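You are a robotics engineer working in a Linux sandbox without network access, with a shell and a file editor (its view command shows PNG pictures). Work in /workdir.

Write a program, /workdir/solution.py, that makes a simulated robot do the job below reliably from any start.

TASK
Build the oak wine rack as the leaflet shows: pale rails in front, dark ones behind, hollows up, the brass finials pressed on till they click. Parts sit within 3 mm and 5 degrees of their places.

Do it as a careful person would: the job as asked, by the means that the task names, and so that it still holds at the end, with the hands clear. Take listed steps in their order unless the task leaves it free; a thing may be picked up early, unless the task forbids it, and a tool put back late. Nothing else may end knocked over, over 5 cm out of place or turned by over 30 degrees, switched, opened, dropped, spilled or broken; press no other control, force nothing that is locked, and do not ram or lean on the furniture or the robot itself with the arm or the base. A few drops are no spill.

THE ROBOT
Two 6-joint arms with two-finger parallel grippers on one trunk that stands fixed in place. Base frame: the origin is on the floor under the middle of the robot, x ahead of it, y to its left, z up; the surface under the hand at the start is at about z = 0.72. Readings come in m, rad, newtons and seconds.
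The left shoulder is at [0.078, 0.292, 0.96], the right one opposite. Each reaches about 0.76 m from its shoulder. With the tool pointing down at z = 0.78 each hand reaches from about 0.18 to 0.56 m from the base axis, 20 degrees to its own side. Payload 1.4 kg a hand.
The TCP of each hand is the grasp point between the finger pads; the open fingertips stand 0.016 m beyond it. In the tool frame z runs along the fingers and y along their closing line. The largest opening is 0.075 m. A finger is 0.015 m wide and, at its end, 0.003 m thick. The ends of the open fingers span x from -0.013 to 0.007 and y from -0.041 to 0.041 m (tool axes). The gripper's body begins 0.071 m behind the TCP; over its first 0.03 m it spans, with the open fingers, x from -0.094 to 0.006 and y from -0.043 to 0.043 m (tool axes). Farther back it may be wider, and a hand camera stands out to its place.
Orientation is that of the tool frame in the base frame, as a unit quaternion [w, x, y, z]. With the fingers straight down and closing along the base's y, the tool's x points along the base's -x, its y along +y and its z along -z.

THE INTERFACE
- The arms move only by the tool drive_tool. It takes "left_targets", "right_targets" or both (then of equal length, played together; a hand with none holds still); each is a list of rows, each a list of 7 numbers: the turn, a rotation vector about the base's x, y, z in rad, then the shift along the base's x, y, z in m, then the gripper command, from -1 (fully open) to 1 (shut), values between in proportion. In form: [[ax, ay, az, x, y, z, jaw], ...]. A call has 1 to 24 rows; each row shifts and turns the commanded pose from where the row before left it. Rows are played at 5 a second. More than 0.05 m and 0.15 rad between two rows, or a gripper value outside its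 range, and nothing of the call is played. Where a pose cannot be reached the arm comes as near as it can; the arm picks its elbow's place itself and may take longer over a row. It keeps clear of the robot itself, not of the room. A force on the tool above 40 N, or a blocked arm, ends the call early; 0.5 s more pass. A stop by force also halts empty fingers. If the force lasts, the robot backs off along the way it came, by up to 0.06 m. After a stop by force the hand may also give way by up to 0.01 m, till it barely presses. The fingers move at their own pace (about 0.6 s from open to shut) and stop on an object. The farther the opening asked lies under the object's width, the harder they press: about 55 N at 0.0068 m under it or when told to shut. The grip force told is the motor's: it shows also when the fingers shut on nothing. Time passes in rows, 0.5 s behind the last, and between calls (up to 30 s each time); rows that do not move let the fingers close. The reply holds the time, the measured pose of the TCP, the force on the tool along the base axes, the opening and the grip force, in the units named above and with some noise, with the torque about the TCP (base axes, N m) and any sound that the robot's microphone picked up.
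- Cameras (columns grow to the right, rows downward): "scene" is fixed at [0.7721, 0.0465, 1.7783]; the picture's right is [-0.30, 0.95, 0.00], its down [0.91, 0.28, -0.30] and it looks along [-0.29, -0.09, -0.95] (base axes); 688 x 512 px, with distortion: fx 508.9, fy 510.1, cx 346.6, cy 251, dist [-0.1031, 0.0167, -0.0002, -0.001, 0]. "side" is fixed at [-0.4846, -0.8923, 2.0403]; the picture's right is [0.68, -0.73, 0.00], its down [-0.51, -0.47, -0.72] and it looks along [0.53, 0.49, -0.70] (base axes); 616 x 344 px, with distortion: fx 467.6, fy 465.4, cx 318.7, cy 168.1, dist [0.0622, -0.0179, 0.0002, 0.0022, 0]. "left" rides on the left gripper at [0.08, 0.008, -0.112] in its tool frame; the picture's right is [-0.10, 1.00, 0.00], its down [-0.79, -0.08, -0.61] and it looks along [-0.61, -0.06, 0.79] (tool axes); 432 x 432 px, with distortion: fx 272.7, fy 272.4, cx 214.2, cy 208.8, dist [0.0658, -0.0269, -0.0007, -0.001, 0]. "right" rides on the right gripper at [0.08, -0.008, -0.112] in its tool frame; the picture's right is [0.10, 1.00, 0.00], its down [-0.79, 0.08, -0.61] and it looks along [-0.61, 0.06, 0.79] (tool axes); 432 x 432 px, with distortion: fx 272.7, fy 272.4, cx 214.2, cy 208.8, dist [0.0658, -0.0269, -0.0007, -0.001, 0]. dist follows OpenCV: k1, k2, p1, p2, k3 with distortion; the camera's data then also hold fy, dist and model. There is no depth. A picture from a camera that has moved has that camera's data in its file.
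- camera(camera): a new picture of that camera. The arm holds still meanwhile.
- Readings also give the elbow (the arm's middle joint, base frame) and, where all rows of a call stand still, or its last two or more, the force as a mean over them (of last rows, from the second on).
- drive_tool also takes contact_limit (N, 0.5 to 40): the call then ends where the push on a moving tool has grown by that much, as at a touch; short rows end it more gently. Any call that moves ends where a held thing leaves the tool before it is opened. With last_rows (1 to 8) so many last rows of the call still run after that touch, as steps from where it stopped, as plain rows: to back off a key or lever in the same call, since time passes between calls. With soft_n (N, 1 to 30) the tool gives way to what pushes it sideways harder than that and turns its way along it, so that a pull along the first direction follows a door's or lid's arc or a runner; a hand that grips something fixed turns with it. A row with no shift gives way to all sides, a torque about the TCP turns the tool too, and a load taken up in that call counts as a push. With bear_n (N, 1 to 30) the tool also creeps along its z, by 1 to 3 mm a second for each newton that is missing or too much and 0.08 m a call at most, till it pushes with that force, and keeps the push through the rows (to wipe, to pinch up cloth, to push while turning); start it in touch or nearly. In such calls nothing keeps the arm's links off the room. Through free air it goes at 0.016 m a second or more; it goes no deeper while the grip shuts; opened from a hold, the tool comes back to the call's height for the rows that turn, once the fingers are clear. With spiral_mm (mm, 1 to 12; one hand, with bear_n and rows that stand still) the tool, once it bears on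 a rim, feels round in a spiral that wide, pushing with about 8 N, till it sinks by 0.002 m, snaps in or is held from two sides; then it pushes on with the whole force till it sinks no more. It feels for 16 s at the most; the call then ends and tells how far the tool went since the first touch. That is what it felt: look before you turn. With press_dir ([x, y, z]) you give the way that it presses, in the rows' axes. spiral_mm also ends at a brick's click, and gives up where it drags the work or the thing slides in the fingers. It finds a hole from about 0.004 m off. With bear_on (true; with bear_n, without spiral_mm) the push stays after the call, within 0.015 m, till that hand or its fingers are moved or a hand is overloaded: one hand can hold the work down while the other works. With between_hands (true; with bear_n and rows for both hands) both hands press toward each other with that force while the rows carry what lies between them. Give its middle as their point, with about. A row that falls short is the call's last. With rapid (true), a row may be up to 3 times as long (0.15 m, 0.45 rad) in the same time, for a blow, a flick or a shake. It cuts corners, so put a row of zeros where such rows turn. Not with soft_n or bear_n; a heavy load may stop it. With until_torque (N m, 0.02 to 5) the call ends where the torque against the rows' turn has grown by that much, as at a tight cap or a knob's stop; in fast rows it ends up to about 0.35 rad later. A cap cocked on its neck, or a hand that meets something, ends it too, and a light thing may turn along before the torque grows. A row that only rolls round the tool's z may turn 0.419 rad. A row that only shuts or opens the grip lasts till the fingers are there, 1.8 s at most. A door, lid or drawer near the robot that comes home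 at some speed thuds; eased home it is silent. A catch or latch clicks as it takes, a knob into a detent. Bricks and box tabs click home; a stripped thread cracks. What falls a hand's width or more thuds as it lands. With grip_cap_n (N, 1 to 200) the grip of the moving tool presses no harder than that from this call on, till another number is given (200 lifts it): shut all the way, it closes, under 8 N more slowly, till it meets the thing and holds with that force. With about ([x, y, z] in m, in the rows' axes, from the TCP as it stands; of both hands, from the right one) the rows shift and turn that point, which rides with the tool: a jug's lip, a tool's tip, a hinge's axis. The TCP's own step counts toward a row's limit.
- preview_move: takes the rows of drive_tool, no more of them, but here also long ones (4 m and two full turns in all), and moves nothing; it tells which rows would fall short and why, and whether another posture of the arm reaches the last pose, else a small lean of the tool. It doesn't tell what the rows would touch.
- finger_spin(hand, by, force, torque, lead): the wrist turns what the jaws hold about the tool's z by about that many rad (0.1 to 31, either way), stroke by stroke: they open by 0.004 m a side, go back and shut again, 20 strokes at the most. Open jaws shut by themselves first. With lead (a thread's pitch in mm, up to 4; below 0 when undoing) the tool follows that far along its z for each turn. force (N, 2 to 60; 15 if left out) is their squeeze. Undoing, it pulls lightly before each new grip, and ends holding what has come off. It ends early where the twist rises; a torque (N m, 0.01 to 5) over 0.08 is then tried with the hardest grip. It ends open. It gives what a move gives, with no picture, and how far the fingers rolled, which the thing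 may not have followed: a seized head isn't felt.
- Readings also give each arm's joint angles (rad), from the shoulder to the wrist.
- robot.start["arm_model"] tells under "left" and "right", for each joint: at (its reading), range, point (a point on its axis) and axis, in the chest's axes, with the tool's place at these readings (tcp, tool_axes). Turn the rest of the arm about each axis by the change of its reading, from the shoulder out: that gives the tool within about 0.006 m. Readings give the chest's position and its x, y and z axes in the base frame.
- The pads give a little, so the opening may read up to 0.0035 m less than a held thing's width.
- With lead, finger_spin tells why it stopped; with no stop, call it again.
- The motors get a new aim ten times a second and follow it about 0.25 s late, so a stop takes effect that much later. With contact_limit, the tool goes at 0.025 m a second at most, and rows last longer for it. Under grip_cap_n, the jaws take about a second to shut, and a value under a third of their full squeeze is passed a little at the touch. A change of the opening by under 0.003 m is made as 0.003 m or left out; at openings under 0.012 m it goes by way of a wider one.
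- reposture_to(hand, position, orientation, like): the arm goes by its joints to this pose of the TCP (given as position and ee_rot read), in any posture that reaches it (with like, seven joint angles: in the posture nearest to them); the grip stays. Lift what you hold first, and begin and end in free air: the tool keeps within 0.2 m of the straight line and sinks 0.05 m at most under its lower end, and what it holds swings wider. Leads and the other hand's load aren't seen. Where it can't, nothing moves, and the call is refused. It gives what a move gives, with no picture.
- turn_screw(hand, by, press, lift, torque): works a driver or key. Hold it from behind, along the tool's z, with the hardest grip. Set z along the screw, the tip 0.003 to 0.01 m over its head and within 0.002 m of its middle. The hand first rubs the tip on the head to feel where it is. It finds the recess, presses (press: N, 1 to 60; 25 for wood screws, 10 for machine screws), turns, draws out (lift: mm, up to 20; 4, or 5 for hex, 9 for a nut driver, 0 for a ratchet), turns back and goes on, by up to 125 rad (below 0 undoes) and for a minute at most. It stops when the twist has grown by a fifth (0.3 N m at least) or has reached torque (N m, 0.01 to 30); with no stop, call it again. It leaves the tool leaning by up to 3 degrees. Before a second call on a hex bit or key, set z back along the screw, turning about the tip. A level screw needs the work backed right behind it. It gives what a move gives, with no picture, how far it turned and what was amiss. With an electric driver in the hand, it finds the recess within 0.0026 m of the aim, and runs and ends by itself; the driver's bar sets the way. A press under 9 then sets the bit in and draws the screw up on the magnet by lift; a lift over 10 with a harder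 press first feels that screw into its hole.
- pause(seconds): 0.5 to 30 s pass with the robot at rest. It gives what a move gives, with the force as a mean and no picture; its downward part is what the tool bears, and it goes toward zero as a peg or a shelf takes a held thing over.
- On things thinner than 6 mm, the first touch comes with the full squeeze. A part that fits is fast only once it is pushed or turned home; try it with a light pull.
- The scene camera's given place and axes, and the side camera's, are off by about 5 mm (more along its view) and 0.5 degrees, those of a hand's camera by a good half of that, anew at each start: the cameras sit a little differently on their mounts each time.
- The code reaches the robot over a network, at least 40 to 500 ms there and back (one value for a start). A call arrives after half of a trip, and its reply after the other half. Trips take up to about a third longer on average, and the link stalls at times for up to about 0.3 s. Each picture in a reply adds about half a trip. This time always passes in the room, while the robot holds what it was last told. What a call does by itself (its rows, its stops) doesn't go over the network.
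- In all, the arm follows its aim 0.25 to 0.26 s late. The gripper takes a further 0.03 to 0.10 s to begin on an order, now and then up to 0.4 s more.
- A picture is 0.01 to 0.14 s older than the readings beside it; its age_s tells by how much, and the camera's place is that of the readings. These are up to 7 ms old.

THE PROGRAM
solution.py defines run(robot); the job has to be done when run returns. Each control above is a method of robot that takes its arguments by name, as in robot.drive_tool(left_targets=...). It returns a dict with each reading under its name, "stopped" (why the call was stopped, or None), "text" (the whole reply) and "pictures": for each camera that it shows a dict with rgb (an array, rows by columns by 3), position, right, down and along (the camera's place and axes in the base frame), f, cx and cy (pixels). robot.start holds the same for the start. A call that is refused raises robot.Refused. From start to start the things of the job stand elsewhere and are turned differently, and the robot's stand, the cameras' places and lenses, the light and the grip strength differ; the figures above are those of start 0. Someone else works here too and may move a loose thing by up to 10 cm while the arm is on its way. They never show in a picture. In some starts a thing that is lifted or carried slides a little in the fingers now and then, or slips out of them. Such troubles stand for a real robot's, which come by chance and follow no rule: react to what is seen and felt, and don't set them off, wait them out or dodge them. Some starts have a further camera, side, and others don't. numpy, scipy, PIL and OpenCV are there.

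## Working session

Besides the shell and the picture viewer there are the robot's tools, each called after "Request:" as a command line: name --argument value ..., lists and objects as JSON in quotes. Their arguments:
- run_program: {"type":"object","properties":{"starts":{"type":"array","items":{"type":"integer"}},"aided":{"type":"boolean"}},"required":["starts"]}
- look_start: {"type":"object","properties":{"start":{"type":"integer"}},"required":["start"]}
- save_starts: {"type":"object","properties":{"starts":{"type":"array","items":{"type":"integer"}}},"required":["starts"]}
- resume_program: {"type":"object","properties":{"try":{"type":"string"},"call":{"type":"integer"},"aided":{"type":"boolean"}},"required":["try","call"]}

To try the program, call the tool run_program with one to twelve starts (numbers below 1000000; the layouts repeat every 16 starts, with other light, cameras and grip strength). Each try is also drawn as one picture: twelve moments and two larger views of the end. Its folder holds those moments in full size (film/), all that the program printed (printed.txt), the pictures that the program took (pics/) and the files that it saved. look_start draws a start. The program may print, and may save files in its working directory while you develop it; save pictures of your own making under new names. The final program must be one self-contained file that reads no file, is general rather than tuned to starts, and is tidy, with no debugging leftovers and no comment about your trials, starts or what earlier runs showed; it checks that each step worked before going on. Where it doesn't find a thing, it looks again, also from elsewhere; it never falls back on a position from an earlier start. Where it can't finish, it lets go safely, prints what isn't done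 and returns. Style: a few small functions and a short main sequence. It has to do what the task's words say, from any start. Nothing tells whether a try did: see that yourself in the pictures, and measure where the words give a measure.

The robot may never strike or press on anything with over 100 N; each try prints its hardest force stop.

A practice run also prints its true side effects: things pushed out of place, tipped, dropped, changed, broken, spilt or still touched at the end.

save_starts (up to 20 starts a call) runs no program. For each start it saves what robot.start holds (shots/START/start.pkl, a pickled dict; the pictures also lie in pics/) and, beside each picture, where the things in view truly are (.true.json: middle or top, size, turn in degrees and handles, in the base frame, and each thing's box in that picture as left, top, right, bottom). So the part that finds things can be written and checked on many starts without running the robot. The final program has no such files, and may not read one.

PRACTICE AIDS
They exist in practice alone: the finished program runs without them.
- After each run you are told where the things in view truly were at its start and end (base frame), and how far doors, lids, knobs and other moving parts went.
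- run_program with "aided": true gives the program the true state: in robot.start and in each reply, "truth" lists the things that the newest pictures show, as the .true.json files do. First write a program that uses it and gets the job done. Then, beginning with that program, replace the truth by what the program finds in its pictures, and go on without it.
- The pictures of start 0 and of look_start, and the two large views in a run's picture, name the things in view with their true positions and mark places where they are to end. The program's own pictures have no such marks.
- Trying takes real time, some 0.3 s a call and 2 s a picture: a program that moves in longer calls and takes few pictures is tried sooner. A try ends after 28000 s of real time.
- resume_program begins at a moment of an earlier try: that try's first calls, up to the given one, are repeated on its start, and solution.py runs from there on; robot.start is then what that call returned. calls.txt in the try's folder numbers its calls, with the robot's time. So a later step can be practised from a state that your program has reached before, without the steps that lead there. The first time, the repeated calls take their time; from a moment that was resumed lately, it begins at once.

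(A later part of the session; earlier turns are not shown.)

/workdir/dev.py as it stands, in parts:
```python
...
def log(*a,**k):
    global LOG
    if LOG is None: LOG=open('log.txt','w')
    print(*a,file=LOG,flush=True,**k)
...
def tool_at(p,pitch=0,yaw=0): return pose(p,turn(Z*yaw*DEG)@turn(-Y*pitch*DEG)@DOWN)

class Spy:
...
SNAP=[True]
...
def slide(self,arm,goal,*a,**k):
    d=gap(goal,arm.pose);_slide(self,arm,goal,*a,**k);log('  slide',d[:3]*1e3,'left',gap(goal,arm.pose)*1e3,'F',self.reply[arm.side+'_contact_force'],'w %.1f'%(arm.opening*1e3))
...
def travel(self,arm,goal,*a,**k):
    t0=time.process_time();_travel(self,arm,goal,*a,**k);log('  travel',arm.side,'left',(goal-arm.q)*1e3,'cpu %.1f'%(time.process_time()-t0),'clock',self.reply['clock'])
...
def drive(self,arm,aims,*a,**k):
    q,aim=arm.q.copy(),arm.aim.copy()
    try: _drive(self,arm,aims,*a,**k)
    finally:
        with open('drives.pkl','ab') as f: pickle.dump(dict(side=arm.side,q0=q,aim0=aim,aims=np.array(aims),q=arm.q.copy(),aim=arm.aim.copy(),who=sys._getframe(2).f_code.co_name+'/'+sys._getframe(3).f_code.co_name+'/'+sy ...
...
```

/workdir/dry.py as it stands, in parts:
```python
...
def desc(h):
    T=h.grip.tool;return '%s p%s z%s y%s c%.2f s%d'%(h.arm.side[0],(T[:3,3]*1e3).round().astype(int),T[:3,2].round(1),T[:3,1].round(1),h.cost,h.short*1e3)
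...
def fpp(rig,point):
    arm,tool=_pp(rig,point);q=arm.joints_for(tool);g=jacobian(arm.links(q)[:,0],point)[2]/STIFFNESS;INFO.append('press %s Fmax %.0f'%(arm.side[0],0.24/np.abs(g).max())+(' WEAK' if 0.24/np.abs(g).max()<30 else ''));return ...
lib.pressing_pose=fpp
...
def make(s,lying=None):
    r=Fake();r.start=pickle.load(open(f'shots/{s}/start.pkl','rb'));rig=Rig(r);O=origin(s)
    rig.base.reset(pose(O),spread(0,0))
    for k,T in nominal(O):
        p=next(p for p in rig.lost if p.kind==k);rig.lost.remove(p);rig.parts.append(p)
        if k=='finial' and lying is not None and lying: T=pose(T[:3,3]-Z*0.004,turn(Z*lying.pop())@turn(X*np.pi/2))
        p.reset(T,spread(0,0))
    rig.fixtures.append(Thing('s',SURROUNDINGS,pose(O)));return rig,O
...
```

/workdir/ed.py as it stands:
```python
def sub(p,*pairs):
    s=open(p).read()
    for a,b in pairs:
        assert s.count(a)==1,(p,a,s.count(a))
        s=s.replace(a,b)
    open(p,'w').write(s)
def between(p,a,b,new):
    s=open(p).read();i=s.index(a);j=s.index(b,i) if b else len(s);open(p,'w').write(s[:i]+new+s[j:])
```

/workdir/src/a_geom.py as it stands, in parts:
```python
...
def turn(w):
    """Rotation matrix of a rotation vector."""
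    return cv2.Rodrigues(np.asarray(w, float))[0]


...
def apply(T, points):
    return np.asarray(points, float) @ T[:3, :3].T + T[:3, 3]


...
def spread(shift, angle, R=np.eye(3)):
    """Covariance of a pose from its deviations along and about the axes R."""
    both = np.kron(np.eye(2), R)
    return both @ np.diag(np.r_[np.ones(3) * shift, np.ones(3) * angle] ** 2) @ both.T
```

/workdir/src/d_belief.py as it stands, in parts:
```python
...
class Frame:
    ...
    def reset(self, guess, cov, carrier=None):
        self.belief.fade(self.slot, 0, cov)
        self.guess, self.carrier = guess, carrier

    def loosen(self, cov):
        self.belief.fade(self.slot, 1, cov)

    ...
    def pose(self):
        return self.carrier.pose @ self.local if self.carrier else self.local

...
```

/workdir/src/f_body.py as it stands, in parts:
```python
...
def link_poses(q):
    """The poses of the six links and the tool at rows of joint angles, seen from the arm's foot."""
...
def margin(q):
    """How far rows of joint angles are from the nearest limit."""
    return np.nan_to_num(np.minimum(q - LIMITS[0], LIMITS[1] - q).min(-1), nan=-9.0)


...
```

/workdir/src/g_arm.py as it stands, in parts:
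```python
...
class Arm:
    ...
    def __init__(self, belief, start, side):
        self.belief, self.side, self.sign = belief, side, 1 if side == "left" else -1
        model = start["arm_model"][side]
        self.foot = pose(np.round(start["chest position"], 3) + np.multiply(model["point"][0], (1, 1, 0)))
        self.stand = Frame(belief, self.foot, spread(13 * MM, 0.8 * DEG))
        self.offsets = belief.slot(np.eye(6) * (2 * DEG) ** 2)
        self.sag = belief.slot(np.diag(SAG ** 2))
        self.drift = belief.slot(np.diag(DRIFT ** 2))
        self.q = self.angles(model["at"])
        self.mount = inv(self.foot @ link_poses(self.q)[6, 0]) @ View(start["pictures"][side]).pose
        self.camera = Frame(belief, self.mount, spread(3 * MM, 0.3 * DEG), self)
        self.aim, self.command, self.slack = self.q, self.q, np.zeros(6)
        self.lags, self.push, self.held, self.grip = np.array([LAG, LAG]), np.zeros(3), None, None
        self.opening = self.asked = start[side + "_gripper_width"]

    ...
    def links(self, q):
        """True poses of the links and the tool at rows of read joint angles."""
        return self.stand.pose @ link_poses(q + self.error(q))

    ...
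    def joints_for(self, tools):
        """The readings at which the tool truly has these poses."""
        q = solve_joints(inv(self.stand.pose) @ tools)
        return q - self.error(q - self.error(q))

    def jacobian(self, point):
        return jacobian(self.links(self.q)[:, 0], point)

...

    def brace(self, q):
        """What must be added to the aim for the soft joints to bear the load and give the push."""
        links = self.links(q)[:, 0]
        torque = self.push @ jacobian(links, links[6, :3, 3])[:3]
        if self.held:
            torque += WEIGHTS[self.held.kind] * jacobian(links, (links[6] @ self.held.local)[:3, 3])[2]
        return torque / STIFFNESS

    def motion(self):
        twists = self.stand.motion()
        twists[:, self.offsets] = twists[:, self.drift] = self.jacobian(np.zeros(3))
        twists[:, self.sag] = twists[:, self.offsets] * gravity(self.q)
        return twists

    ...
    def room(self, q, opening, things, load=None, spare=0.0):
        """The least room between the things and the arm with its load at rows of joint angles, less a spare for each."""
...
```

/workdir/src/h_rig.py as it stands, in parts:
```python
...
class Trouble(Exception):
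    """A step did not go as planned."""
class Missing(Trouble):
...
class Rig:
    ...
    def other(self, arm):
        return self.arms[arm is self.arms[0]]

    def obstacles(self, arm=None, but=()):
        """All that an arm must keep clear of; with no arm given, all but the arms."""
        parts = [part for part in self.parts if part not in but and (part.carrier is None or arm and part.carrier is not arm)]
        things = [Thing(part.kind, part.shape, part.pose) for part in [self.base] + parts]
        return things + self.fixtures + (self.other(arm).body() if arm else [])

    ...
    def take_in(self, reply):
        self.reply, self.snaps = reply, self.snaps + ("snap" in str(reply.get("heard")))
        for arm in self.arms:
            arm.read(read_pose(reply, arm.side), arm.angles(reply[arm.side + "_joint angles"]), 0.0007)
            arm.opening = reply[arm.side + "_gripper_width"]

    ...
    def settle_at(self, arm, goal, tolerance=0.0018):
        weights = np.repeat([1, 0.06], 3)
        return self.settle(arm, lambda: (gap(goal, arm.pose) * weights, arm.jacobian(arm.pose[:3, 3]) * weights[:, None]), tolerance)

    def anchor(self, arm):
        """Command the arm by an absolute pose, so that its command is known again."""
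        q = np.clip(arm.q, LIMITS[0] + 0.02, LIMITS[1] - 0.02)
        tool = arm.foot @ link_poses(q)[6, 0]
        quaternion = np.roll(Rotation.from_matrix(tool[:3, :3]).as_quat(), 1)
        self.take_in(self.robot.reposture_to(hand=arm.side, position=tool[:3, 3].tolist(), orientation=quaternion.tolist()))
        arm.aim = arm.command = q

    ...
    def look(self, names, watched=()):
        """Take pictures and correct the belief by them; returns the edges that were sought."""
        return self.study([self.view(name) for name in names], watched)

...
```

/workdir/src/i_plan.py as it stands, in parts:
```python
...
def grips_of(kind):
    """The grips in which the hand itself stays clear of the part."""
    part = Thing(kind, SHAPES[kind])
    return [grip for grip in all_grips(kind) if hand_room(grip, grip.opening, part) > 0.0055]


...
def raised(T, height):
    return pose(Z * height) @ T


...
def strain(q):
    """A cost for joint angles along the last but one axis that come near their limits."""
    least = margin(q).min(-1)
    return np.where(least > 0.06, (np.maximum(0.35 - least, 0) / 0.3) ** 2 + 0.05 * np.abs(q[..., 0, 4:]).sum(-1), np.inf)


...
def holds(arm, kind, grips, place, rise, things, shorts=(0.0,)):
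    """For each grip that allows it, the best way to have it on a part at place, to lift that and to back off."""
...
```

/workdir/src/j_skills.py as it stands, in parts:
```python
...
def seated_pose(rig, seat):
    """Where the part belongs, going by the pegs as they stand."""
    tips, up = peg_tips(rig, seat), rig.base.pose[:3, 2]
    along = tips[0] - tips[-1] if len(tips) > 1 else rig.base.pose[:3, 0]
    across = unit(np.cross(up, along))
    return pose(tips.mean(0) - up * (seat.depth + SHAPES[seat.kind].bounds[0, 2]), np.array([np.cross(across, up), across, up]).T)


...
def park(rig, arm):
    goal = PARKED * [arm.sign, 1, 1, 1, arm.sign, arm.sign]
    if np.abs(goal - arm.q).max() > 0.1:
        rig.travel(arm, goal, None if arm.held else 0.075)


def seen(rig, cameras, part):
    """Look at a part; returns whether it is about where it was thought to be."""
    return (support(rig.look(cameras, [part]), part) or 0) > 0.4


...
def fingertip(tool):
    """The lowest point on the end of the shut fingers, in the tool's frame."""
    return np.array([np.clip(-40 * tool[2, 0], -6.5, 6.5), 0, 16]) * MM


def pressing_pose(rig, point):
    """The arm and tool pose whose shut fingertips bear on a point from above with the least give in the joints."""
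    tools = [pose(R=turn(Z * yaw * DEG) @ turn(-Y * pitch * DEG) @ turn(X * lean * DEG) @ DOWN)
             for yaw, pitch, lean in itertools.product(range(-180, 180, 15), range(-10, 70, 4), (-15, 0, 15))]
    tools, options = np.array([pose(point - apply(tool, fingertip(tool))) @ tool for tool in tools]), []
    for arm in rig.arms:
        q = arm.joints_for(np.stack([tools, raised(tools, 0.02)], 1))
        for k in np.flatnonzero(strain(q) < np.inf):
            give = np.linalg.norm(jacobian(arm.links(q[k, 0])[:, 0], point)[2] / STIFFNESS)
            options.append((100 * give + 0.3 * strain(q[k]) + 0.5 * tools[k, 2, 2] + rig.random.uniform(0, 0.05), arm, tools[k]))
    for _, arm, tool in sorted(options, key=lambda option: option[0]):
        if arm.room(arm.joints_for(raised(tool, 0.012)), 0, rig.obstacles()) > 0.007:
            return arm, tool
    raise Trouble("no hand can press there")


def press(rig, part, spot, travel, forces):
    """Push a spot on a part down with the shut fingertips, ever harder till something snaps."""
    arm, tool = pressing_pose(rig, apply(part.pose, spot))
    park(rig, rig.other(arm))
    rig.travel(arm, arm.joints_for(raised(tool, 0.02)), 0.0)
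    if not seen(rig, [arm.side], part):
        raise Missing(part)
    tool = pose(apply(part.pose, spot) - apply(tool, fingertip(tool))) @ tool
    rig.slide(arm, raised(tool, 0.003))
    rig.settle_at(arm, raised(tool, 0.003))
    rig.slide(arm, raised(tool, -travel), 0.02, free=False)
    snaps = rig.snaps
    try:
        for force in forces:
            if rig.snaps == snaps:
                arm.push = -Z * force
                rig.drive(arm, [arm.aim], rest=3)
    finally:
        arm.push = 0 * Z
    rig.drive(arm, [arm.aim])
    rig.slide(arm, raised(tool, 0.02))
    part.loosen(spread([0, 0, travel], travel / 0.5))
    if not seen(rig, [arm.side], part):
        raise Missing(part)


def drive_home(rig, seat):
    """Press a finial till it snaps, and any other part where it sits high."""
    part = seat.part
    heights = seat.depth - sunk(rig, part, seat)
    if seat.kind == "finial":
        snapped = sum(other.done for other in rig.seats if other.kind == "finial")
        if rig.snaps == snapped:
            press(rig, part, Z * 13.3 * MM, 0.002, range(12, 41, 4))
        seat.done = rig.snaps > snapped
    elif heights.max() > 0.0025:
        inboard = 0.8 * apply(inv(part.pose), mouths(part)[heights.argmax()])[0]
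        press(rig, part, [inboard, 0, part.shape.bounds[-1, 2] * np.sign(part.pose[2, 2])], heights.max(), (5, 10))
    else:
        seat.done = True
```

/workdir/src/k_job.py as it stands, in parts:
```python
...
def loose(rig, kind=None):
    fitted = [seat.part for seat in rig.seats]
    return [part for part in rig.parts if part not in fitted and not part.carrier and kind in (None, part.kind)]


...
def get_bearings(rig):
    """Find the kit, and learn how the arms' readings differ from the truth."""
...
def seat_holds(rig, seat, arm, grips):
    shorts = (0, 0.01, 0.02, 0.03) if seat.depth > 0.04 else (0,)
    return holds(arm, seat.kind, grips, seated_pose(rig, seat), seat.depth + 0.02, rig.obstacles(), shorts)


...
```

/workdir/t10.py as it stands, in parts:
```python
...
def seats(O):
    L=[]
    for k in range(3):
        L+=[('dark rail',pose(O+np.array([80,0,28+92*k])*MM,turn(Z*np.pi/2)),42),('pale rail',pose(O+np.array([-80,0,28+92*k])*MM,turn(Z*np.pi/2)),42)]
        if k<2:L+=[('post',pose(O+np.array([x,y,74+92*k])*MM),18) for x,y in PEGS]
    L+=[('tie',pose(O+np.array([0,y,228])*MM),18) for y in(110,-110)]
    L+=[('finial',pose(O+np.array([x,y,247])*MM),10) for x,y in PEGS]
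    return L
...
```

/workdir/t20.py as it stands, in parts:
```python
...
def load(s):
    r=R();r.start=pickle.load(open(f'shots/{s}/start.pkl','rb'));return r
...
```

```bash
cd /workdir && cat > solution.py <<'E'
import sys;sys.path.insert(0,'/workdir')
from dev import *
import dev
def state(rig,arm,tag):
    r=rig.reply;log('  ',tag,'F',r[arm.side+'_contact_force'],'cmd-q',(arm.command-arm.q)*1e3,'tcp err %.3f'%np.linalg.norm(gap(link_poses(arm.command)[6,0],link_poses(arm.q)[6,0])[:3]),'tip',apply(inv(rig.base.pose)@arm.pose,Z*0.016)*1e3)
def touch(rig,arm,p,pitch,yaw):
    tool=tool_at((0,0,0),pitch,yaw);tool=pose(apply(rig.base.pose,p)-apply(tool,fingertip(tool)))@tool
    q=arm.joints_for(tool);log('pose',p,pitch,yaw,q,'levers',jacobian(arm.links(q)[:,0],apply(rig.base.pose,p))[2])
    rig.travel(arm,arm.joints_for(raised(tool,0.03)),0.0);rig.look([arm.side]);rig.slide(arm,raised(tool,0.003));rig.slide(arm,raised(tool,-0.002),0.02,free=False);return tool
def run(robot):
    spy=Spy(robot);rig=Rig(spy);dev.SNAP[0]=False
    try:
        get_bearings(rig);arm=rig.arms[0];park(rig,rig.arms[1])
        for p,pitch,yaw,how in (((-0.03,0.04,0.016),45,-25,'steps'),((0.0,0.03,0.016),12,-25,'steps'),((-0.03,0.04,0.016),45,-25,'bear'),((-0.03,0.04,0.016),45,-25,'pulse')):
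          try:
            tool=touch(rig,arm,p,pitch,yaw)
            try:
                if how=='steps':
                    for F in np.arange(6,37,2):
                        arm.push=-Z*F;rig.drive(arm,[arm.aim],rest=4);state(rig,arm,'push %d'%F)
                elif how=='bear':
                    for k in range(3):
                        rig.take_in(spy.drive_tool(left_targets=[[0,0,0,0,0,0,1]]*20,bear_n=25,press_dir=[0,0,-1],bear_on=True));state(rig,arm,'bear')
                    rig.anchor(arm)
                else:
                    for F in (16,20,24,28):
                        for G in (F,0):
                            arm.push=-Z*G;rig.drive(arm,[arm.aim],rest=0);state(rig,arm,'pulse %d'%G)
            except Trouble as t: state(rig,arm,'trouble')
            arm.push=0*Z;rig.drive(arm,[arm.aim]);rig.slide(arm,raised(tool,0.03))
          except (Trouble,spy.Refused) as t: log('TROUBLE',t)
    except (Exception,SystemExit):
        import traceback;log(traceback.format_exc())
E
OMP_NUM_THREADS=1 python - <<'E'
from dry import *
rig,O=make(2);arm=rig.arms[0]
from dev import tool_at
for p,pitch,yaw in (((-0.03,0.04,0.016),45,-25),((0.0,0.03,0.016),12,-25),((0.0,0.03,0.016),20,-25)):
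    tool=tool_at((0,0,0),pitch,yaw);tool=pose(apply(rig.base.pose,p)-apply(tool,fingertip(tool)))@tool
    q=arm.joints_for(tool);print(q,margin(q),jacobian(arm.links(q)[:,0],apply(rig.base.pose,p))[2],arm.room(arm.joints_for(raised(tool,.02)),0,rig.obstacles()))
E
```

```text
[-0.49  0.81  0.18 -0.2   0.04 -0.04] 1.2421449127876487 [-0.   -0.52 -0.33 -0.15  0.    0.  ] 0.02
[nan nan nan nan nan nan] -9.0 [nan nan nan nan nan nan] 0.02
[-0.47  1.4  -1.19  1.01  0.01 -0.03] 0.14277700941812732 [-0.   -0.55 -0.29 -0.04  0.   -0.  ] 0.02
```

```bash
cd /workdir && sed -i "s/(0.0,0.03,0.016),12,-25/(-0.02,0.04,0.016),20,-25/; s/(-0.03,0.04,0.016),45,-25/(-0.02,0.04,0.016),52,-25/g" solution.py
```

```text
(no output)
```

Request:
run_program --starts '[2]' --aided true

```text
start 2: the program ran to its end; ended at 166 s after 69 calls; force stops 0; side effects: none; picture: runs/016_start2/film.png
truly, at the start (base frame, m): pale neck rail middle [0.55, 0.19, 0.75], turned 0.0 degrees; dark bottle rail middle [0.55, -0.17, 0.75], turned 0.0 degrees; turned post middle [0.65, 0.362, 0.793], turned -90.0 degrees; turned post middle [0.588, 0.362, 0.793], turned -90.0 degrees; turned post middle [0.526, 0.362, 0.793], turned -90.0 degrees; turned post middle [0.464, 0.362, 0.793], turned -90.0 degrees; pale neck rail middle [0.55, 0.246, 0.75], turned 0.0 degrees; dark bottle rail middle [0.55, -0.226, 0.75], turned 0.0 degrees; turned post middle [0.65, -0.342, 0.793], turned -90.0 degrees; turned post middle [0.588, -0.342, 0.793], turned -90.0 degrees; turned post middle [0.526, -0.342, 0.793], turned -90.0 degrees; turned post middle [0.464, -0.342, 0.793], turned -90.0 degrees; pale neck rail middle [0.55, 0.302, 0.75], turned 0.0 degrees; dark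 bottle rail middle [0.55, -0.282, 0.75], turned 0.0 degrees; side tie middle [0.407, 0.12, 0.751], turned 0.0 degrees; side tie middle [0.407, -0.1, 0.751], turned 0.0 degrees
truly, at the end (base frame, m): pale neck rail middle [0.55, 0.19, 0.75], turned 0.0 degrees; dark bottle rail middle [0.55, -0.17, 0.75], turned 0.0 degrees; turned post middle [0.65, 0.362, 0.793], turned -90.0 degrees; turned post middle [0.588, 0.362, 0.793], turned -90.0 degrees; turned post middle [0.526, 0.362, 0.793], turned -90.0 degrees; turned post middle [0.464, 0.362, 0.793], turned -90.0 degrees; pale neck rail middle [0.55, 0.246, 0.75], turned 0.0 degrees; dark bottle rail middle [0.55, -0.226, 0.75], turned 0.0 degrees; turned post middle [0.65, -0.342, 0.793], turned -90.0 degrees; turned post middle [0.588, -0.342, 0.793], turned -90.0 degrees; turned post middle [0.526, -0.342, 0.793], turned -90.0 degrees; turned post middle [0.464, -0.342, 0.793], turned -90.0 degrees; pale neck rail middle [0.55, 0.302, 0.75], turned 0.0 degrees; dark bottle rail middle [0.55, -0.282, 0.75], turned 0.0 degrees; side tie middle [0.407, 0.12, 0.751], turned 0.0 degrees; side tie middle [0.407, -0.1, 0.751], turned 0.0 degrees
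```

```bash
cd /workdir; grep -n -A200 '^pose' runs/016_start2/log.txt | grep -v 'stops so far' | cut -c1-230
```

```text
50:pose (-0.02, 0.04, 0.016) 52 -25 [-0.47  0.81  0.28 -0.43  0.   -0.08] levers [ 0.01 -0.53 -0.34 -0.17  0.   -0.  ]
51-  travel left left [  1.37   2.89   3.57 -16.98  -4.1   -4.45] cpu 0.0 clock 71.4
52- look#10 ['left'] [0.7] l d[-0.19 -0.09 -0.92  3.73 -2.85  2.43]
53-  slide [  0.1   -3.37 -26.81] left [ 1.42 -1.6   3.05 -9.07 -8.24 -2.9 ] F [0.7, 0.0, 1.0] w 0.0
54-  slide [ 1.42 -1.6  -1.95] left [-0.31  0.97 -1.51  3.23  3.26  2.26] F [-0.3, 0.0, 2.0] w 0.0
55-   push 6 F [0.2, -0.4, 8.0] cmd-q [-2.94 55.4  33.04 83.34 -4.92 -7.01] tcp err 0.065 tip [-17.22  37.19  19.22]
56-   push 8 F [0.1, 1.2, 9.3] cmd-q [ -1.73  65.45  32.49 136.49  -6.81  -1.56] tcp err 0.082 tip [-17.83  36.48  18.11]
57-   push 10 F [0.1, 0.0, 9.5] cmd-q [ -1.83  74.92  44.4  163.86  -3.1   -2.1 ] tcp err 0.099 tip [-18.37  36.21  16.58]
58-   STOP drive_tool stopped in row 5 (left hand): the arm was blocked (hand on something outside); the commanded pose is now the measured one call 30
59-   trouble F [0.7, 0.1, 0.0] cmd-q [ -2.18   0.98   0.15 -12.54  -0.31   1.13] tcp err 0.003 tip [-12.49  32.9   23.77]
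60-  slide [-4.17  5.38 27.24] left [0.37 1.77 1.1  4.6  5.23 2.14] F [0.3, 0.9, -0.9] w 0.0
61:pose (-0.02, 0.04, 0.016) 20 -25 [-0.46  1.15 -0.71  0.77 -0.02 -0.08] levers [ 0.01 -0.53 -0.29 -0.04  0.   -0.  ]
62-  travel left left [ 2.14  7.75 -1.79  6.26  1.16  2.62] cpu 0.1 clock 93.3
63- look#11 ['left'] [0.87] l d[ 0.52  2.14  0.79 -2.03  0.73  3.55]
64-  slide [ -1.97   0.1  -32.81] left [  2.28  -2.45   2.94  -5.65 -10.81  -2.06] F [-3.4, 2.2, 2.1] w 0.0
65-  slide [ 2.28 -2.45 -2.06] left [ 1.29 -1.95 -1.44 -5.18 -9.88 -2.03] F [-1.0, 1.0, 5.5] w 0.0
66-   push 6 F [-2.1, 1.9, 7.9] cmd-q [ -5.13  51.69  37.72 -12.33  -9.04   4.04] tcp err 0.042 tip [-16.51  39.8   16.51]
67-   push 8 F [-2.5, 2.2, 10.9] cmd-q [-4.99 61.54 50.04 -8.89 -9.25  3.03] tcp err 0.052 tip [-16.94  40.07  15.78]
68-   push 10 F [1.3, 0.3, 13.6] cmd-q [-4.62 74.67 54.86  0.54 -9.33  2.39] tcp err 0.062 tip [-17.    40.13  15.69]
69-   push 12 F [-2.5, 2.8, 14.2] cmd-q [-4.83 90.02 56.9  11.33 -8.33  2.56] tcp err 0.073 tip [-17.73  40.51  14.41]
70-   push 14 F [-1.3, 1.0, 16.3] cmd-q [-4.76 99.5  69.51 13.91 -8.86  2.58] tcp err 0.083 tip [-17.6   40.44  14.48]
71-   push 16 F [-2.6, 2.8, 17.8] cmd-q [ -4.38 117.65  62.53  34.05  -9.93   2.89] tcp err 0.093 tip [-18.21  40.74  12.92]
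72-   push 18 F [-2.6, 1.4, 19.8] cmd-q [ -4.58 128.55  72.8   37.84  -9.18   3.05] tcp err 0.103 tip [-18.15  40.71  13.12]
73-   push 20 F [-0.9, 1.2, 21.8] cmd-q [ -4.43 139.67  83.46  43.01  -9.57   3.15] tcp err 0.114 tip [-18.38  40.82  12.84]
74-   push 22 F [0.5, 0.5, 23.4] cmd-q [ -4.69 156.48  75.18  58.81  -9.53   3.15] tcp err 0.122 tip [-20.4   41.85  10.12]
75-   push 24 F [-1.8, 1.4, 25.0] cmd-q [ -4.84 168.65  82.38  64.21  -9.02   2.13] tcp err 0.131 tip [-20.38  41.89  10.12]
76-   STOP drive_tool stopped in row 4 (left hand): the arm was blocked (hand on something outside); the commanded pose is now the measured one call 48
77-   trouble F [0.1, 0.2, -0.5] cmd-q [-1.34 -0.13  6.01 -6.18  1.45 -0.5 ] tcp err 0.002 tip [-15.52  39.35  17.97]
78-  slide [ 1.02 -1.89 30.23] left [ 0.21 -1.05  1.   -1.66 -0.6   1.23] F [0.7, 0.8, -0.9] w 0.0
79:pose (-0.02, 0.04, 0.016) 52 -25 [-0.47  0.81  0.27 -0.43  0.   -0.09] levers [ 0.01 -0.53 -0.34 -0.17  0.   -0.  ]
80-  travel left left [ 0.29 -4.03 -7.56  6.04  0.83  2.78] cpu 0.1 clock 128.3
81- look#12 ['left'] [0.65] l d[-0.09 -1.2  -0.06  1.48 -2.05 -1.67]
82-  slide [  1.13  -0.57 -23.71] left [ 3.21 -1.66  3.06 -5.53 -7.66 -1.86] F [-1.1, 0.1, 2.0] w 0.0
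83-  slide [ 3.21 -1.66 -1.94] left [-0.74  0.98 -1.21  2.94  4.28  0.94] F [-2.4, 1.5, 0.7] w 0.0
84-   bear F [-12.0, 6.4, 25.6] cmd-q [ -1.35 -33.31  28.55  53.14   0.     0.12] tcp err 0.014 tip [-1.58 30.17 17.3 ]
85-   bear F [-11.3, 6.7, 25.9] cmd-q [ -2.02 -34.12  30.48  51.72   0.44   0.01] tcp err 0.014 tip [-1.09 29.91 17.53]
86-   bear F [-11.0, 5.2, 25.9] cmd-q [ -1.8  -34.66  31.59  51.25   0.42   0.08] tcp err 0.014 tip [-0.82 29.78 17.62]
87-  slide [-15.99   8.77  31.62] left [-0.13  1.1  -0.14  3.76  4.77  1.32] F [1.2, -0.5, -1.9] w 0.0
88:pose (-0.02, 0.04, 0.016) 52 -25 [-0.47  0.81  0.28 -0.43 -0.   -0.09] levers [ 0.01 -0.53 -0.34 -0.17  0.   -0.  ]
89-  travel left left [ 0.07 -1.48 -0.37  0.08  0.13 -0.23] cpu 0.0 clock 154.2
90- look#13 ['left'] [0.66] l d[-0.29 -0.43  0.1  -0.57 -0.04 -2.83]
91-  slide [  1.72   0.68 -25.67] left [ 1.03  0.61  2.12 -1.7  -5.27  4.31] F [-1.3, 0.8, -0.3] w 0.0
92-  slide [ 1.03  0.61 -2.88] left [-1.11 -0.06 -1.75 -2.52  5.73 -2.97] F [-0.1, 0.9, 1.8] w 0.0
93-   STOP drive_tool stopped in row 3 (left hand): the arm was blocked (hand on something outside); the commanded pose is now the measured one call 66
94-   trouble F [0.1, 1.0, 0.7] cmd-q [ -0.13   0.61   0.44 -11.77  -0.09   1.77] tcp err 0.002 tip [-12.61  37.09  23.9 ]
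95-  slide [-3.46  1.16 27.61] left [-1.25  1.26 -0.98  1.04  3.93  1.38] F [0.7, -0.5, -1.3] w 0.0
```

```bash
cd /workdir && grep -B3 -A1 snap runs/015_start14/log.txt | cut -c1-200 | head -8; sed -n 24,69p runs/016_start2/calls.txt | tr '\n' ';' | sed 's/drive_tool//g'; python - <<'E'
from ed import *
between('solution.py',"        for p,pitch,yaw,how in","          try:","        for p,pitch,yaw,how in (((-0.02,0.04,0.016),52,-25,0),((-0.02,0.04,0.016),52,-25,1),((-0.02,0.04,0.016),20,-25,0),((-0.02,0.04,0.016),20,-25,1)):\n")
between('solution.py',"                if how=='steps'","            except Trouble as t: state","                for F in np.arange(4,37,4):\n                    arm.push=-Z*F;rig.drive(arm,[arm.aim],rest=how);state(rig,arm,'push %d'%F)\n                rig.take_in(spy.pause(seconds=1));state(rig,arm,'pause')\n                for F in np.arange(32,0,-4):\n                    arm.push=-Z*F;rig.drive(arm,[arm.aim],rest=0);state(rig,arm,'ease %d'%F)\n")
E
```

```text
  push 8 tip [-0.02  0.43  1.58] F [0.3, -0.1, 7.5] cmd-q [ 2.56 28.33 37.76 27.   -2.55  5.91] tcp err 0.025 []
  push 12 tip [-0.44  0.64  0.96] F [1.0, -0.4, 11.0] cmd-q [ 1.87 42.94 50.4  45.24 -2.95  5.73] tcp err 0.035 []
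  push 16 tip [-1.28  0.92 -0.27] F [0.7, -0.4, 14.5] cmd-q [ 1.06 60.75 60.   65.59 -1.5   3.65] tcp err 0.046 []
   TEXT heard: snap
  push 20 tip [-1.78  1.12 -1.06] F [0.4, -0.5, 18.1] cmd-q [ 1.25 72.49 73.81 78.54 -1.26  3.22] tcp err 0.055 ['heard']
--
  push 4 tip [ 0.07 -0.    2.43] F [0.8, -0.9, 4.8] cmd-q [  1.71   9.27  31.24  17.27 -15.69  -3.78] tcp err 0.018 []
  push 8 tip [-0.63 -0.1   1.22] F [0.7, 0.2, 7.9] cmd-q [ -0.69  32.08  43.75  49.48 -16.15  -3.52] tcp err 0.037 []
24 71.9 s camera;25 74.3 s ;26 76.1 s ;27 78.3 s ;28 80.3 s ;29 82.2 s ;30 84.6 s ;31 85.8 s reposture_to;32 87.4 s ;33 89.6 s ;34 93.3 s ;35 93.8 s camera;36 96.4 s ;37 98.2 s ;38 100.1 s ;39 102.0 s ;40 104.1 s ;41 106.0 s ;42 108.0 s ;43 110.0 s ;44 111.9 s ;45 114.0 s ;46 116.0 s ;47 118.0 s ;48 119.6 s ;49 120.8 s reposture_to;50 122.5 s ;51 124.7 s ;52 128.3 s ;53 128.7 s camera;54 131.1 s ;55 132.9 s ;56 137.8 s ;57 142.8 s ;58 147.7 s ;59 148.9 s reposture_to;60 150.5 s ;61 152.7 s ;62 154.2 s ;63 154.6 s camera;64 157.1 s ;65 158.8 s ;66 160.9 s ;67 162.2 s reposture_to;68 163.7 s ;69 165.9 s ;
```

Request:
run_program --starts '[2]' --aided true

```text
start 2: the program ran to its end; ended at 149 s after 70 calls; force stops 0; side effects: none; picture: runs/017_start2/film.png
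truly, at the start (base frame, m): pale neck rail middle [0.55, 0.19, 0.75], turned 0.0 degrees; dark bottle rail middle [0.55, -0.17, 0.75], turned 0.0 degrees; turned post middle [0.65, 0.362, 0.793], turned -90.0 degrees; turned post middle [0.588, 0.362, 0.793], turned -90.0 degrees; turned post middle [0.526, 0.362, 0.793], turned -90.0 degrees; turned post middle [0.464, 0.362, 0.793], turned -90.0 degrees; pale neck rail middle [0.55, 0.246, 0.75], turned 0.0 degrees; dark bottle rail middle [0.55, -0.226, 0.75], turned 0.0 degrees; turned post middle [0.65, -0.342, 0.793], turned -90.0 degrees; turned post middle [0.588, -0.342, 0.793], turned -90.0 degrees; turned post middle [0.526, -0.342, 0.793], turned -90.0 degrees; turned post middle [0.464, -0.342, 0.793], turned -90.0 degrees; pale neck rail middle [0.55, 0.302, 0.75], turned 0.0 degrees; dark bottle rail middle [0.55, -0.282, 0.75], turned 0.0 degrees; side tie middle [0.407, 0.12, 0.751], turned 0.0 degrees; side tie middle [0.407, -0.1, 0.751], turned 0.0 degrees
truly, at the end (base frame, m): pale neck rail middle [0.55, 0.19, 0.75], turned 0.0 degrees; dark bottle rail middle [0.55, -0.17, 0.75], turned 0.0 degrees; turned post middle [0.65, 0.362, 0.793], turned -90.0 degrees; turned post middle [0.588, 0.362, 0.793], turned -90.0 degrees; turned post middle [0.526, 0.362, 0.793], turned -90.0 degrees; turned post middle [0.464, 0.362, 0.793], turned -90.0 degrees; pale neck rail middle [0.55, 0.246, 0.75], turned 0.0 degrees; dark bottle rail middle [0.55, -0.226, 0.75], turned 0.0 degrees; turned post middle [0.65, -0.342, 0.793], turned -90.0 degrees; turned post middle [0.588, -0.342, 0.793], turned -90.0 degrees; turned post middle [0.526, -0.342, 0.793], turned -90.0 degrees; turned post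 middle [0.464, -0.342, 0.793], turned -90.0 degrees; pale neck rail middle [0.55, 0.302, 0.75], turned 0.0 degrees; dark bottle rail middle [0.55, -0.282, 0.75], turned 0.0 degrees; side tie middle [0.407, 0.12, 0.751], turned 0.0 degrees; side tie middle [0.407, -0.1, 0.751], turned 0.0 degrees
```

```bash
cd /workdir; grep -n -A200 '^pose' runs/017_start2/log.txt | grep -v 'stops so far' | grep -v -E 'slide|look|travel' | cut -c1-200
```

```text
57:pose (-0.02, 0.04, 0.016) 52 -25 [-0.47  0.81  0.28 -0.43  0.   -0.08] levers [ 0.01 -0.53 -0.34 -0.17  0.   -0.  ]
62-   push 4 F [-1.6, 0.0, 3.0] cmd-q [-7.26 38.51 15.15 53.47 -3.21 -6.62] tcp err 0.041 tip [-14.65  36.25  19.49]
63-   push 8 F [-0.3, 0.3, 8.4] cmd-q [ -5.63  59.67  34.36 120.02  -2.23  -7.  ] tcp err 0.076 tip [-15.04  36.05  17.48]
64-   STOP drive_tool stopped in row 1 (left hand): the arm was blocked (hand on something outside); the commanded pose is now the measured one call 29
65-   trouble F [0.7, 0.4, 0.1] cmd-q [ -1.59   1.4   -0.77 -10.89  -1.02   0.66] tcp err 0.003 tip [-9.46 32.95 23.41]
67:pose (-0.02, 0.04, 0.016) 52 -25 [-0.47  0.81  0.28 -0.42  0.   -0.09] levers [ 0.01 -0.53 -0.34 -0.17  0.   -0.  ]
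72-   push 4 F [-0.7, 0.2, 6.0] cmd-q [ 3.05 36.87 19.95 56.31 -3.33  0.9 ] tcp err 0.043 tip [-15.2   37.8   19.01]
73-   push 8 F [-0.8, 0.2, 8.4] cmd-q [  3.11  60.2   36.1  122.37  -5.13  -0.05] tcp err 0.078 tip [-15.61  38.07  17.66]
74-   STOP drive_tool stopped in row 2 (left hand): the arm was blocked (hand on something outside); the commanded pose is now the measured one call 39
75-   trouble F [0.8, -0.5, -0.1] cmd-q [ 0.3   0.59  0.15 -8.31  0.63  0.8 ] tcp err 0.002 tip [-9.32 34.74 23.46]
77:pose (-0.02, 0.04, 0.016) 20 -25 [-0.46  1.16 -0.71  0.77 -0.03 -0.09] levers [ 0.01 -0.53 -0.29 -0.04  0.   -0.  ]
82-   push 4 F [-0.6, 0.0, 10.6] cmd-q [-4.33 44.15 22.57 -8.57 -2.41  3.53] tcp err 0.032 tip [-15.67  40.36  16.88]
83-   push 8 F [-0.2, 0.7, 12.2] cmd-q [-3.93 71.24 32.11  9.52 -4.39  2.8 ] tcp err 0.053 tip [-16.34  40.55  15.66]
84-   push 12 F [1.1, 0.2, 14.8] cmd-q [-4.77 97.74 43.7  24.81 -3.72  2.45] tcp err 0.074 tip [-16.96  40.88  14.93]
85-   push 16 F [-3.1, 2.2, 18.7] cmd-q [ -4.61 128.19  44.41  50.95  -4.86   1.84] tcp err 0.094 tip [-17.6   41.22  13.12]
86-   push 20 F [1.4, 0.2, 22.0] cmd-q [ -4.41 154.27  51.25  67.22  -5.76   1.58] tcp err 0.113 tip [-19.33  41.83  11.11]
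87-   push 24 F [-0.1, 0.7, 25.5] cmd-q [ -2.25 179.34  63.49  79.93 -13.74   0.49] tcp err 0.132 tip [-20.05  41.97  10.55]
88-   STOP drive_tool stopped in row 1 (left hand): the arm was blocked (hand on something outside); the commanded pose is now the measured one call 53
89-   trouble F [2.5, -1.1, 1.8] cmd-q [-0.98  1.95  0.23  0.6  -0.55  0.32] tcp err 0.001 tip [-15.6   39.91  17.37]
91:pose (-0.02, 0.04, 0.016) 20 -25 [-0.46  1.16 -0.72  0.78 -0.02 -0.08] levers [ 0.01 -0.53 -0.29 -0.04  0.   -0.  ]
96-   push 4 F [-1.1, -0.3, 6.9] cmd-q [ 6.5  42.16 11.56  6.02  1.44 -1.68] tcp err 0.029 tip [-13.8   36.01  16.76]
97-   push 8 F [-0.8, 0.2, 8.9] cmd-q [ 6.79 67.28 25.28 22.19  1.05 -2.5 ] tcp err 0.050 tip [-14.14  36.19  15.96]
98-   push 12 F [-1.5, -1.1, 14.5] cmd-q [ 6.44 88.67 46.24 33.04  1.21 -2.36] tcp err 0.072 tip [-14.75  36.51  14.66]
99-   push 16 F [-0.3, -0.3, 17.8] cmd-q [  6.31 114.56  59.29  49.05   1.23  -3.11] tcp err 0.093 tip [-14.89  36.59  14.31]
100-   push 20 F [-1.8, 0.7, 21.5] cmd-q [  6.3  140.05  71.53  64.9    0.74  -3.02] tcp err 0.113 tip [-15.76  37.04  13.21]
101-   push 24 F [0.9, -1.6, 25.1] cmd-q [  6.08 164.49  82.19  81.02   1.56  -2.62] tcp err 0.132 tip [-17.36  37.88  10.91]
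102-   STOP drive_tool stopped in row 2 (left hand): the arm was blocked (hand on something outside); the commanded pose is now the measured one call 67
103-   trouble F [-3.2, 1.8, 0.8] cmd-q [ 0.72 -0.37  2.86 -1.04 -0.46  1.36] tcp err 0.001 tip [-13.04  35.63  17.18]
```

```bash
cd /workdir
python - <<'E'
from ed import *
sub('src/g_arm.py',("self.lags, self.push, self.held, self.grip = np.array([LAG, LAG]), np.zeros(3), None, None","self.lags, self.held, self.grip = np.array([LAG, LAG]), None, None"))
between('src/g_arm.py','    def brace(','    def motion(','''    def brace(self, q):
        """What must be added to the aim for the soft joints to bear the load."""
        if not self.held:
            return 0
        links = self.links(q)[:, 0]
        return WEIGHTS[self.held.kind] * jacobian(links, (links[6] @ self.held.local)[:3, 3])[2] / STIFFNESS

''')
between('src/j_skills.py','def pressing_pose(','def drive_home(','''def pressing_pose(rig, point):
    """The arm and tool pose whose shut fingertips bear on a point from above with the least give in the joints."""
    tools = [pose(R=turn(Z * yaw * DEG) @ turn(-Y * pitch * DEG) @ turn(X * lean * DEG) @ DOWN)
             for yaw, pitch, lean in itertools.product(range(-180, 180, 10), range(-10, 80, 4), (-15, 0, 15))]
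    tools, options = np.array([pose(point - apply(tool, fingertip(tool))) @ tool for tool in tools]), []
    for arm in rig.arms:
        q = arm.joints_for(np.stack([tools, raised(tools, 0.02)], 1))
        for k in np.flatnonzero(strain(q) < np.inf):
            give = np.linalg.norm(jacobian(arm.links(q[k, 0])[:, 0], point)[2] / STIFFNESS)
            options.append((100 * give + 0.3 * strain(q[k]) + 0.3 * tools[k, 2, 2] + rig.random.uniform(0, 0.05), arm, tools[k]))
    for _, arm, tool in sorted(options, key=lambda option: option[0]):
        if arm.room(arm.joints_for(raised(tool, 0.012)), 0, rig.obstacles()) > 0.007:
            return arm, tool
    raise Trouble("no hand can press there")


def push_down(rig, arm, force):
    """Raise the push of the fingertips to this force and take it off again; a firm one may end as a blocked move."""
    lead = -force * arm.jacobian(apply(arm.pose, fingertip(arm.pose)))[2] / STIFFNESS
    shift, angle = np.linalg.norm(np.split(arm.jacobian(arm.pose[:3, 3]) @ lead, 2), axis=1)
    ramp = np.linspace(0, 1, int(max(shift / 0.045, angle / 0.14)) + 2)
    with contextlib.suppress(Trouble):
        rig.drive(arm, [arm.aim + share * lead for share in (*ramp, 1, *ramp[::-1])])


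def press(rig, part, spot, travel, forces):
    """Push a spot on a part down with the shut fingertips, ever harder till something snaps."""
    arm, tool = pressing_pose(rig, apply(part.pose, spot))
    park(rig, rig.other(arm))
    rig.travel(arm, arm.joints_for(raised(tool, 0.02)), 0.0)
    snaps = rig.snaps
    for force in (*forces, None):
        if not seen(rig, [arm.side], part):
            raise Missing(part)
        if force is None or rig.snaps > snaps:
            break
        tool = pose(apply(part.pose, spot) - apply(tool, fingertip(tool))) @ tool
        rig.slide(arm, raised(tool, 0.003))
        rig.settle_at(arm, raised(tool, 0.003))
        rig.slide(arm, raised(tool, -travel), 0.02, free=False)
        push_down(rig, arm, force)
        rig.slide(arm, raised(tool, 0.02))
        part.loosen(spread([0, 0, travel], travel / 0.5))


''')
sub('src/j_skills.py',("range(12, 41, 4))","(19, 25, 31, 37))"),("heights.max(), (5, 10))","heights.max(), (8,))"))
sub('dry.py',("INFO.append('press %s Fmax %.0f'%(arm.side[0],0.24/np.abs(g).max())+(' WEAK' if 0.24/np.abs(g).max()<30 else ''))","INFO.append('press %s give %s z%s'%(arm.side[0],(g*1e3).round().astype(int),tool[:3,2].round(1))+(' WEAK' if np.abs(g).sum()>0.024 else ''))"))
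E
cat > t22.py <<'E'
from dry import *
import dry
for s in map(int,sys.argv[1:]):
    rig,O=make(s,list(np.random.default_rng(s).uniform(0,6.28,4)));dry.INFO=[]
    for seat in rig.seats[:16]:
        p=loose(rig,seat.kind)[0];p.reset(seated_pose(rig,seat),spread(0,0));seat.part=p
    print('==',s,O)
    for seat in rig.seats[16:]:
        fpp(rig,apply(seated_pose(rig,seat),Z*0.0133));print(dry.INFO[-1])
    grips=grips_of('finial')
    for part in loose(rig,'finial'):
        print('part',(part.pose[:3,3]-O).round(3),'axis',part.pose[:3,2].round(2))
        for arm in rig.arms:
            H=holds(arm,'finial',grips,part.pose,0.04,rig.obstacles(but=[part]));print('   ',arm.side,len(H),*[desc(h) for h in H[:3]],sep=' | ')
    for seat in rig.seats[16:]:
        for arm in rig.arms:
            H=seat_holds(rig,seat,arm,grips);print('seat',seat.pegs,arm.side,len(H),sorted({(round(np.arcsin(-h.grip.tool[2,2])/DEG),int(h.grip.tool[2,0]>0 if abs(h.grip.tool[2,2])<.99 else 2)) for h in H}))
E
OMP_NUM_THREADS=1 python t22.py 2 14
```

```text
== 2 [0.57 0.01 0.74]
press l give [  0  -7  -5 -11   9   0] z[ 0.7  0.6 -0.2] WEAK
press r give [  0  -7  -5 -11   9   0] z[ 0.2  0.9 -0.2] WEAK
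press l give [ 0 -6 -4 -6 -1  0] z[ 0.3 -0.3 -0.9]
press r give [ 0 -6 -4 -6  1  0] z[ 0.3  0.3 -0.9]
part [-0.18  0.24  0.01] axis [ 0.55 -0.84  0.  ]
    | left | 12 | l p[12  0 -1] z[-1.  0. -0.] y[-0. -1. -0.] c0.21 s0 | l p[-12   0  -1] z[1. 0. 0.] y[0. 1. 0.] c0.21 s0 | l p[12  0 -4] z[-1.   0.   0.3] y[-0. -1. -0.] c0.35 s0
    | right | 0
part [-0.18  0.3   0.01] axis [-0.92 -0.39  0.  ]
    | left | 18 | l p[12  0 -1] z[-1.  0. -0.] y[0. 1. 0.] c0.19 s0 | l p[-12   0  -1] z[1. 0. 0.] y[-0. -1. -0.] c0.19 s0 | l p[12  0  2] z[-1.   0.  -0.3] y[0. 1. 0.] c0.32 s0
    | right | 0
part [-0.18 -0.24  0.01] axis [0.95 0.3  0.  ]
    | left | 0
    | right | 16 | r p[12  0 -1] z[-1.  0. -0.] y[-0. -1. -0.] c0.18 s0 | r p[-12   0  -1] z[1. 0. 0.] y[0. 1. 0.] c0.18 s0 | r p[-12   0  -4] z[1.  0.  0.3] y[0. 1. 0.] c0.30 s0
part [-0.18 -0.3   0.01] axis [1.   0.07 0.  ]
    | left | 0
    | right | 16 | r p[12  0 -1] z[-1.  0. -0.] y[-0. -1. -0.] c0.18 s0 | r p[-12   0  -1] z[1. 0. 0.] y[0. 1. 0.] c0.18 s0 | r p[12  0 -4] z[-1.   0.   0.3] y[-0. -1. -0.] c0.30 s0
seat [0] left 12 [(0, 0), (15, 0), (30, 0)]
seat [0] right 4 [(0, 0)]
seat [1] left 8 [(0, 0), (15, 0)]
seat [1] right 12 [(0, 0), (15, 0), (30, 0)]
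seat [2] left 30 [(0, 0), (15, 0), (15, 1), (30, 0), (30, 1), (45, 0), (45, 1), (60, 0)]
seat [2] right 16 [(0, 0), (15, 0), (30, 0), (45, 0)]
seat [3] left 16 [(0, 0), (15, 0), (30, 0), (45, 0)]
seat [3] right 34 [(0, 0), (15, 0), (15, 1), (30, 0), (30, 1), (45, 0), (45, 1), (60, 0), (60, 1)]
== 14 [0.42 0.01 0.74]
press l give [ 0 -6 -4 -7  0  0] z[ 0.4 -0.1 -0.9]
press r give [ 0 -6 -4 -7  0  0] z[ 0.4  0.2 -0.9]
press l give [ 0 -4 -3 -1  0  0] z[ 0.2 -0.2 -1. ]
press r give [ 0 -4 -3 -1  0  0] z[ 0.2  0.1 -1. ]
part [-0.18  0.24  0.01] axis [-0.77 -0.64  0.  ]
    | left | 4 | l p[12  0 -4] z[-1.   0.   0.3] y[0. 1. 0.] c0.35 s0 | l p[-12   0  -4] z[1.  0.  0.3] y[-0. -1. -0.] c0.35 s0 | l p[ 9  0 -3] z[-1.   0.   0.3] y[0. 1. 0.] c0.61 s0
    | right | 0
part [-0.18  0.3   0.01] axis [-0.96  0.29  0.  ]
    | left | 6 | l p[12  0 -4] z[-1.   0.   0.3] y[0. 1. 0.] c0.32 s0 | l p[-12   0  -4] z[1.  0.  0.3] y[-0. -1. -0.] c0.32 s0 | l p[10  0 -7] z[-0.9  0.   0.5] y[0. 1. 0.] c0.45 s0
    | right | 0
part [-0.18 -0.24  0.01] axis [0.77 0.64 0.  ]
    | left | 0
    | right | 0
part [-0.18 -0.3   0.01] axis [-0.87 -0.48  0.  ]
    | left | 0
    | right | 6 | r p[-12   0  -4] z[1.  0.  0.3] y[-0. -1. -0.] c0.33 s0 | r p[12  0 -4] z[-1.   0.   0.3] y[0. 1. 0.] c0.33 s0 | r p[10  0 -7] z[-0.9  0.   0.5] y[0. 1. 0.] c0.46 s0
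seat [0] left 30 [(0, 0), (15, 0), (15, 1), (30, 0), (30, 1), (45, 0), (45, 1), (60, 0)]
seat [0] right 16 [(0, 0), (15, 0), (30, 0), (45, 0)]
seat [1] left 16 [(0, 0), (15, 0), (30, 0), (45, 0)]
seat [1] right 34 [(0, 0), (15, 0), (15, 1), (30, 0), (30, 1), (45, 0), (45, 1), (60, 0), (60, 1)]
seat [2] left 42 [(0, 0), (15, 0), (15, 1), (30, 0), (30, 1), (45, 0), (45, 1), (60, 0), (60, 1), (75, 0), (75, 1)]
seat [2] right 28 [(0, 0), (15, 0), (30, 0), (45, 0), (45, 1), (60, 0), (60, 1)]
seat [3] left 28 [(0, 0), (15, 0), (30, 0), (45, 0), (45, 1), (60, 0), (60, 1)]
seat [3] right 42 [(0, 0), (15, 0), (15, 1), (30, 0), (30, 1), (45, 0), (45, 1), (60, 0), (60, 1), (75, 0), (75, 1)]
```

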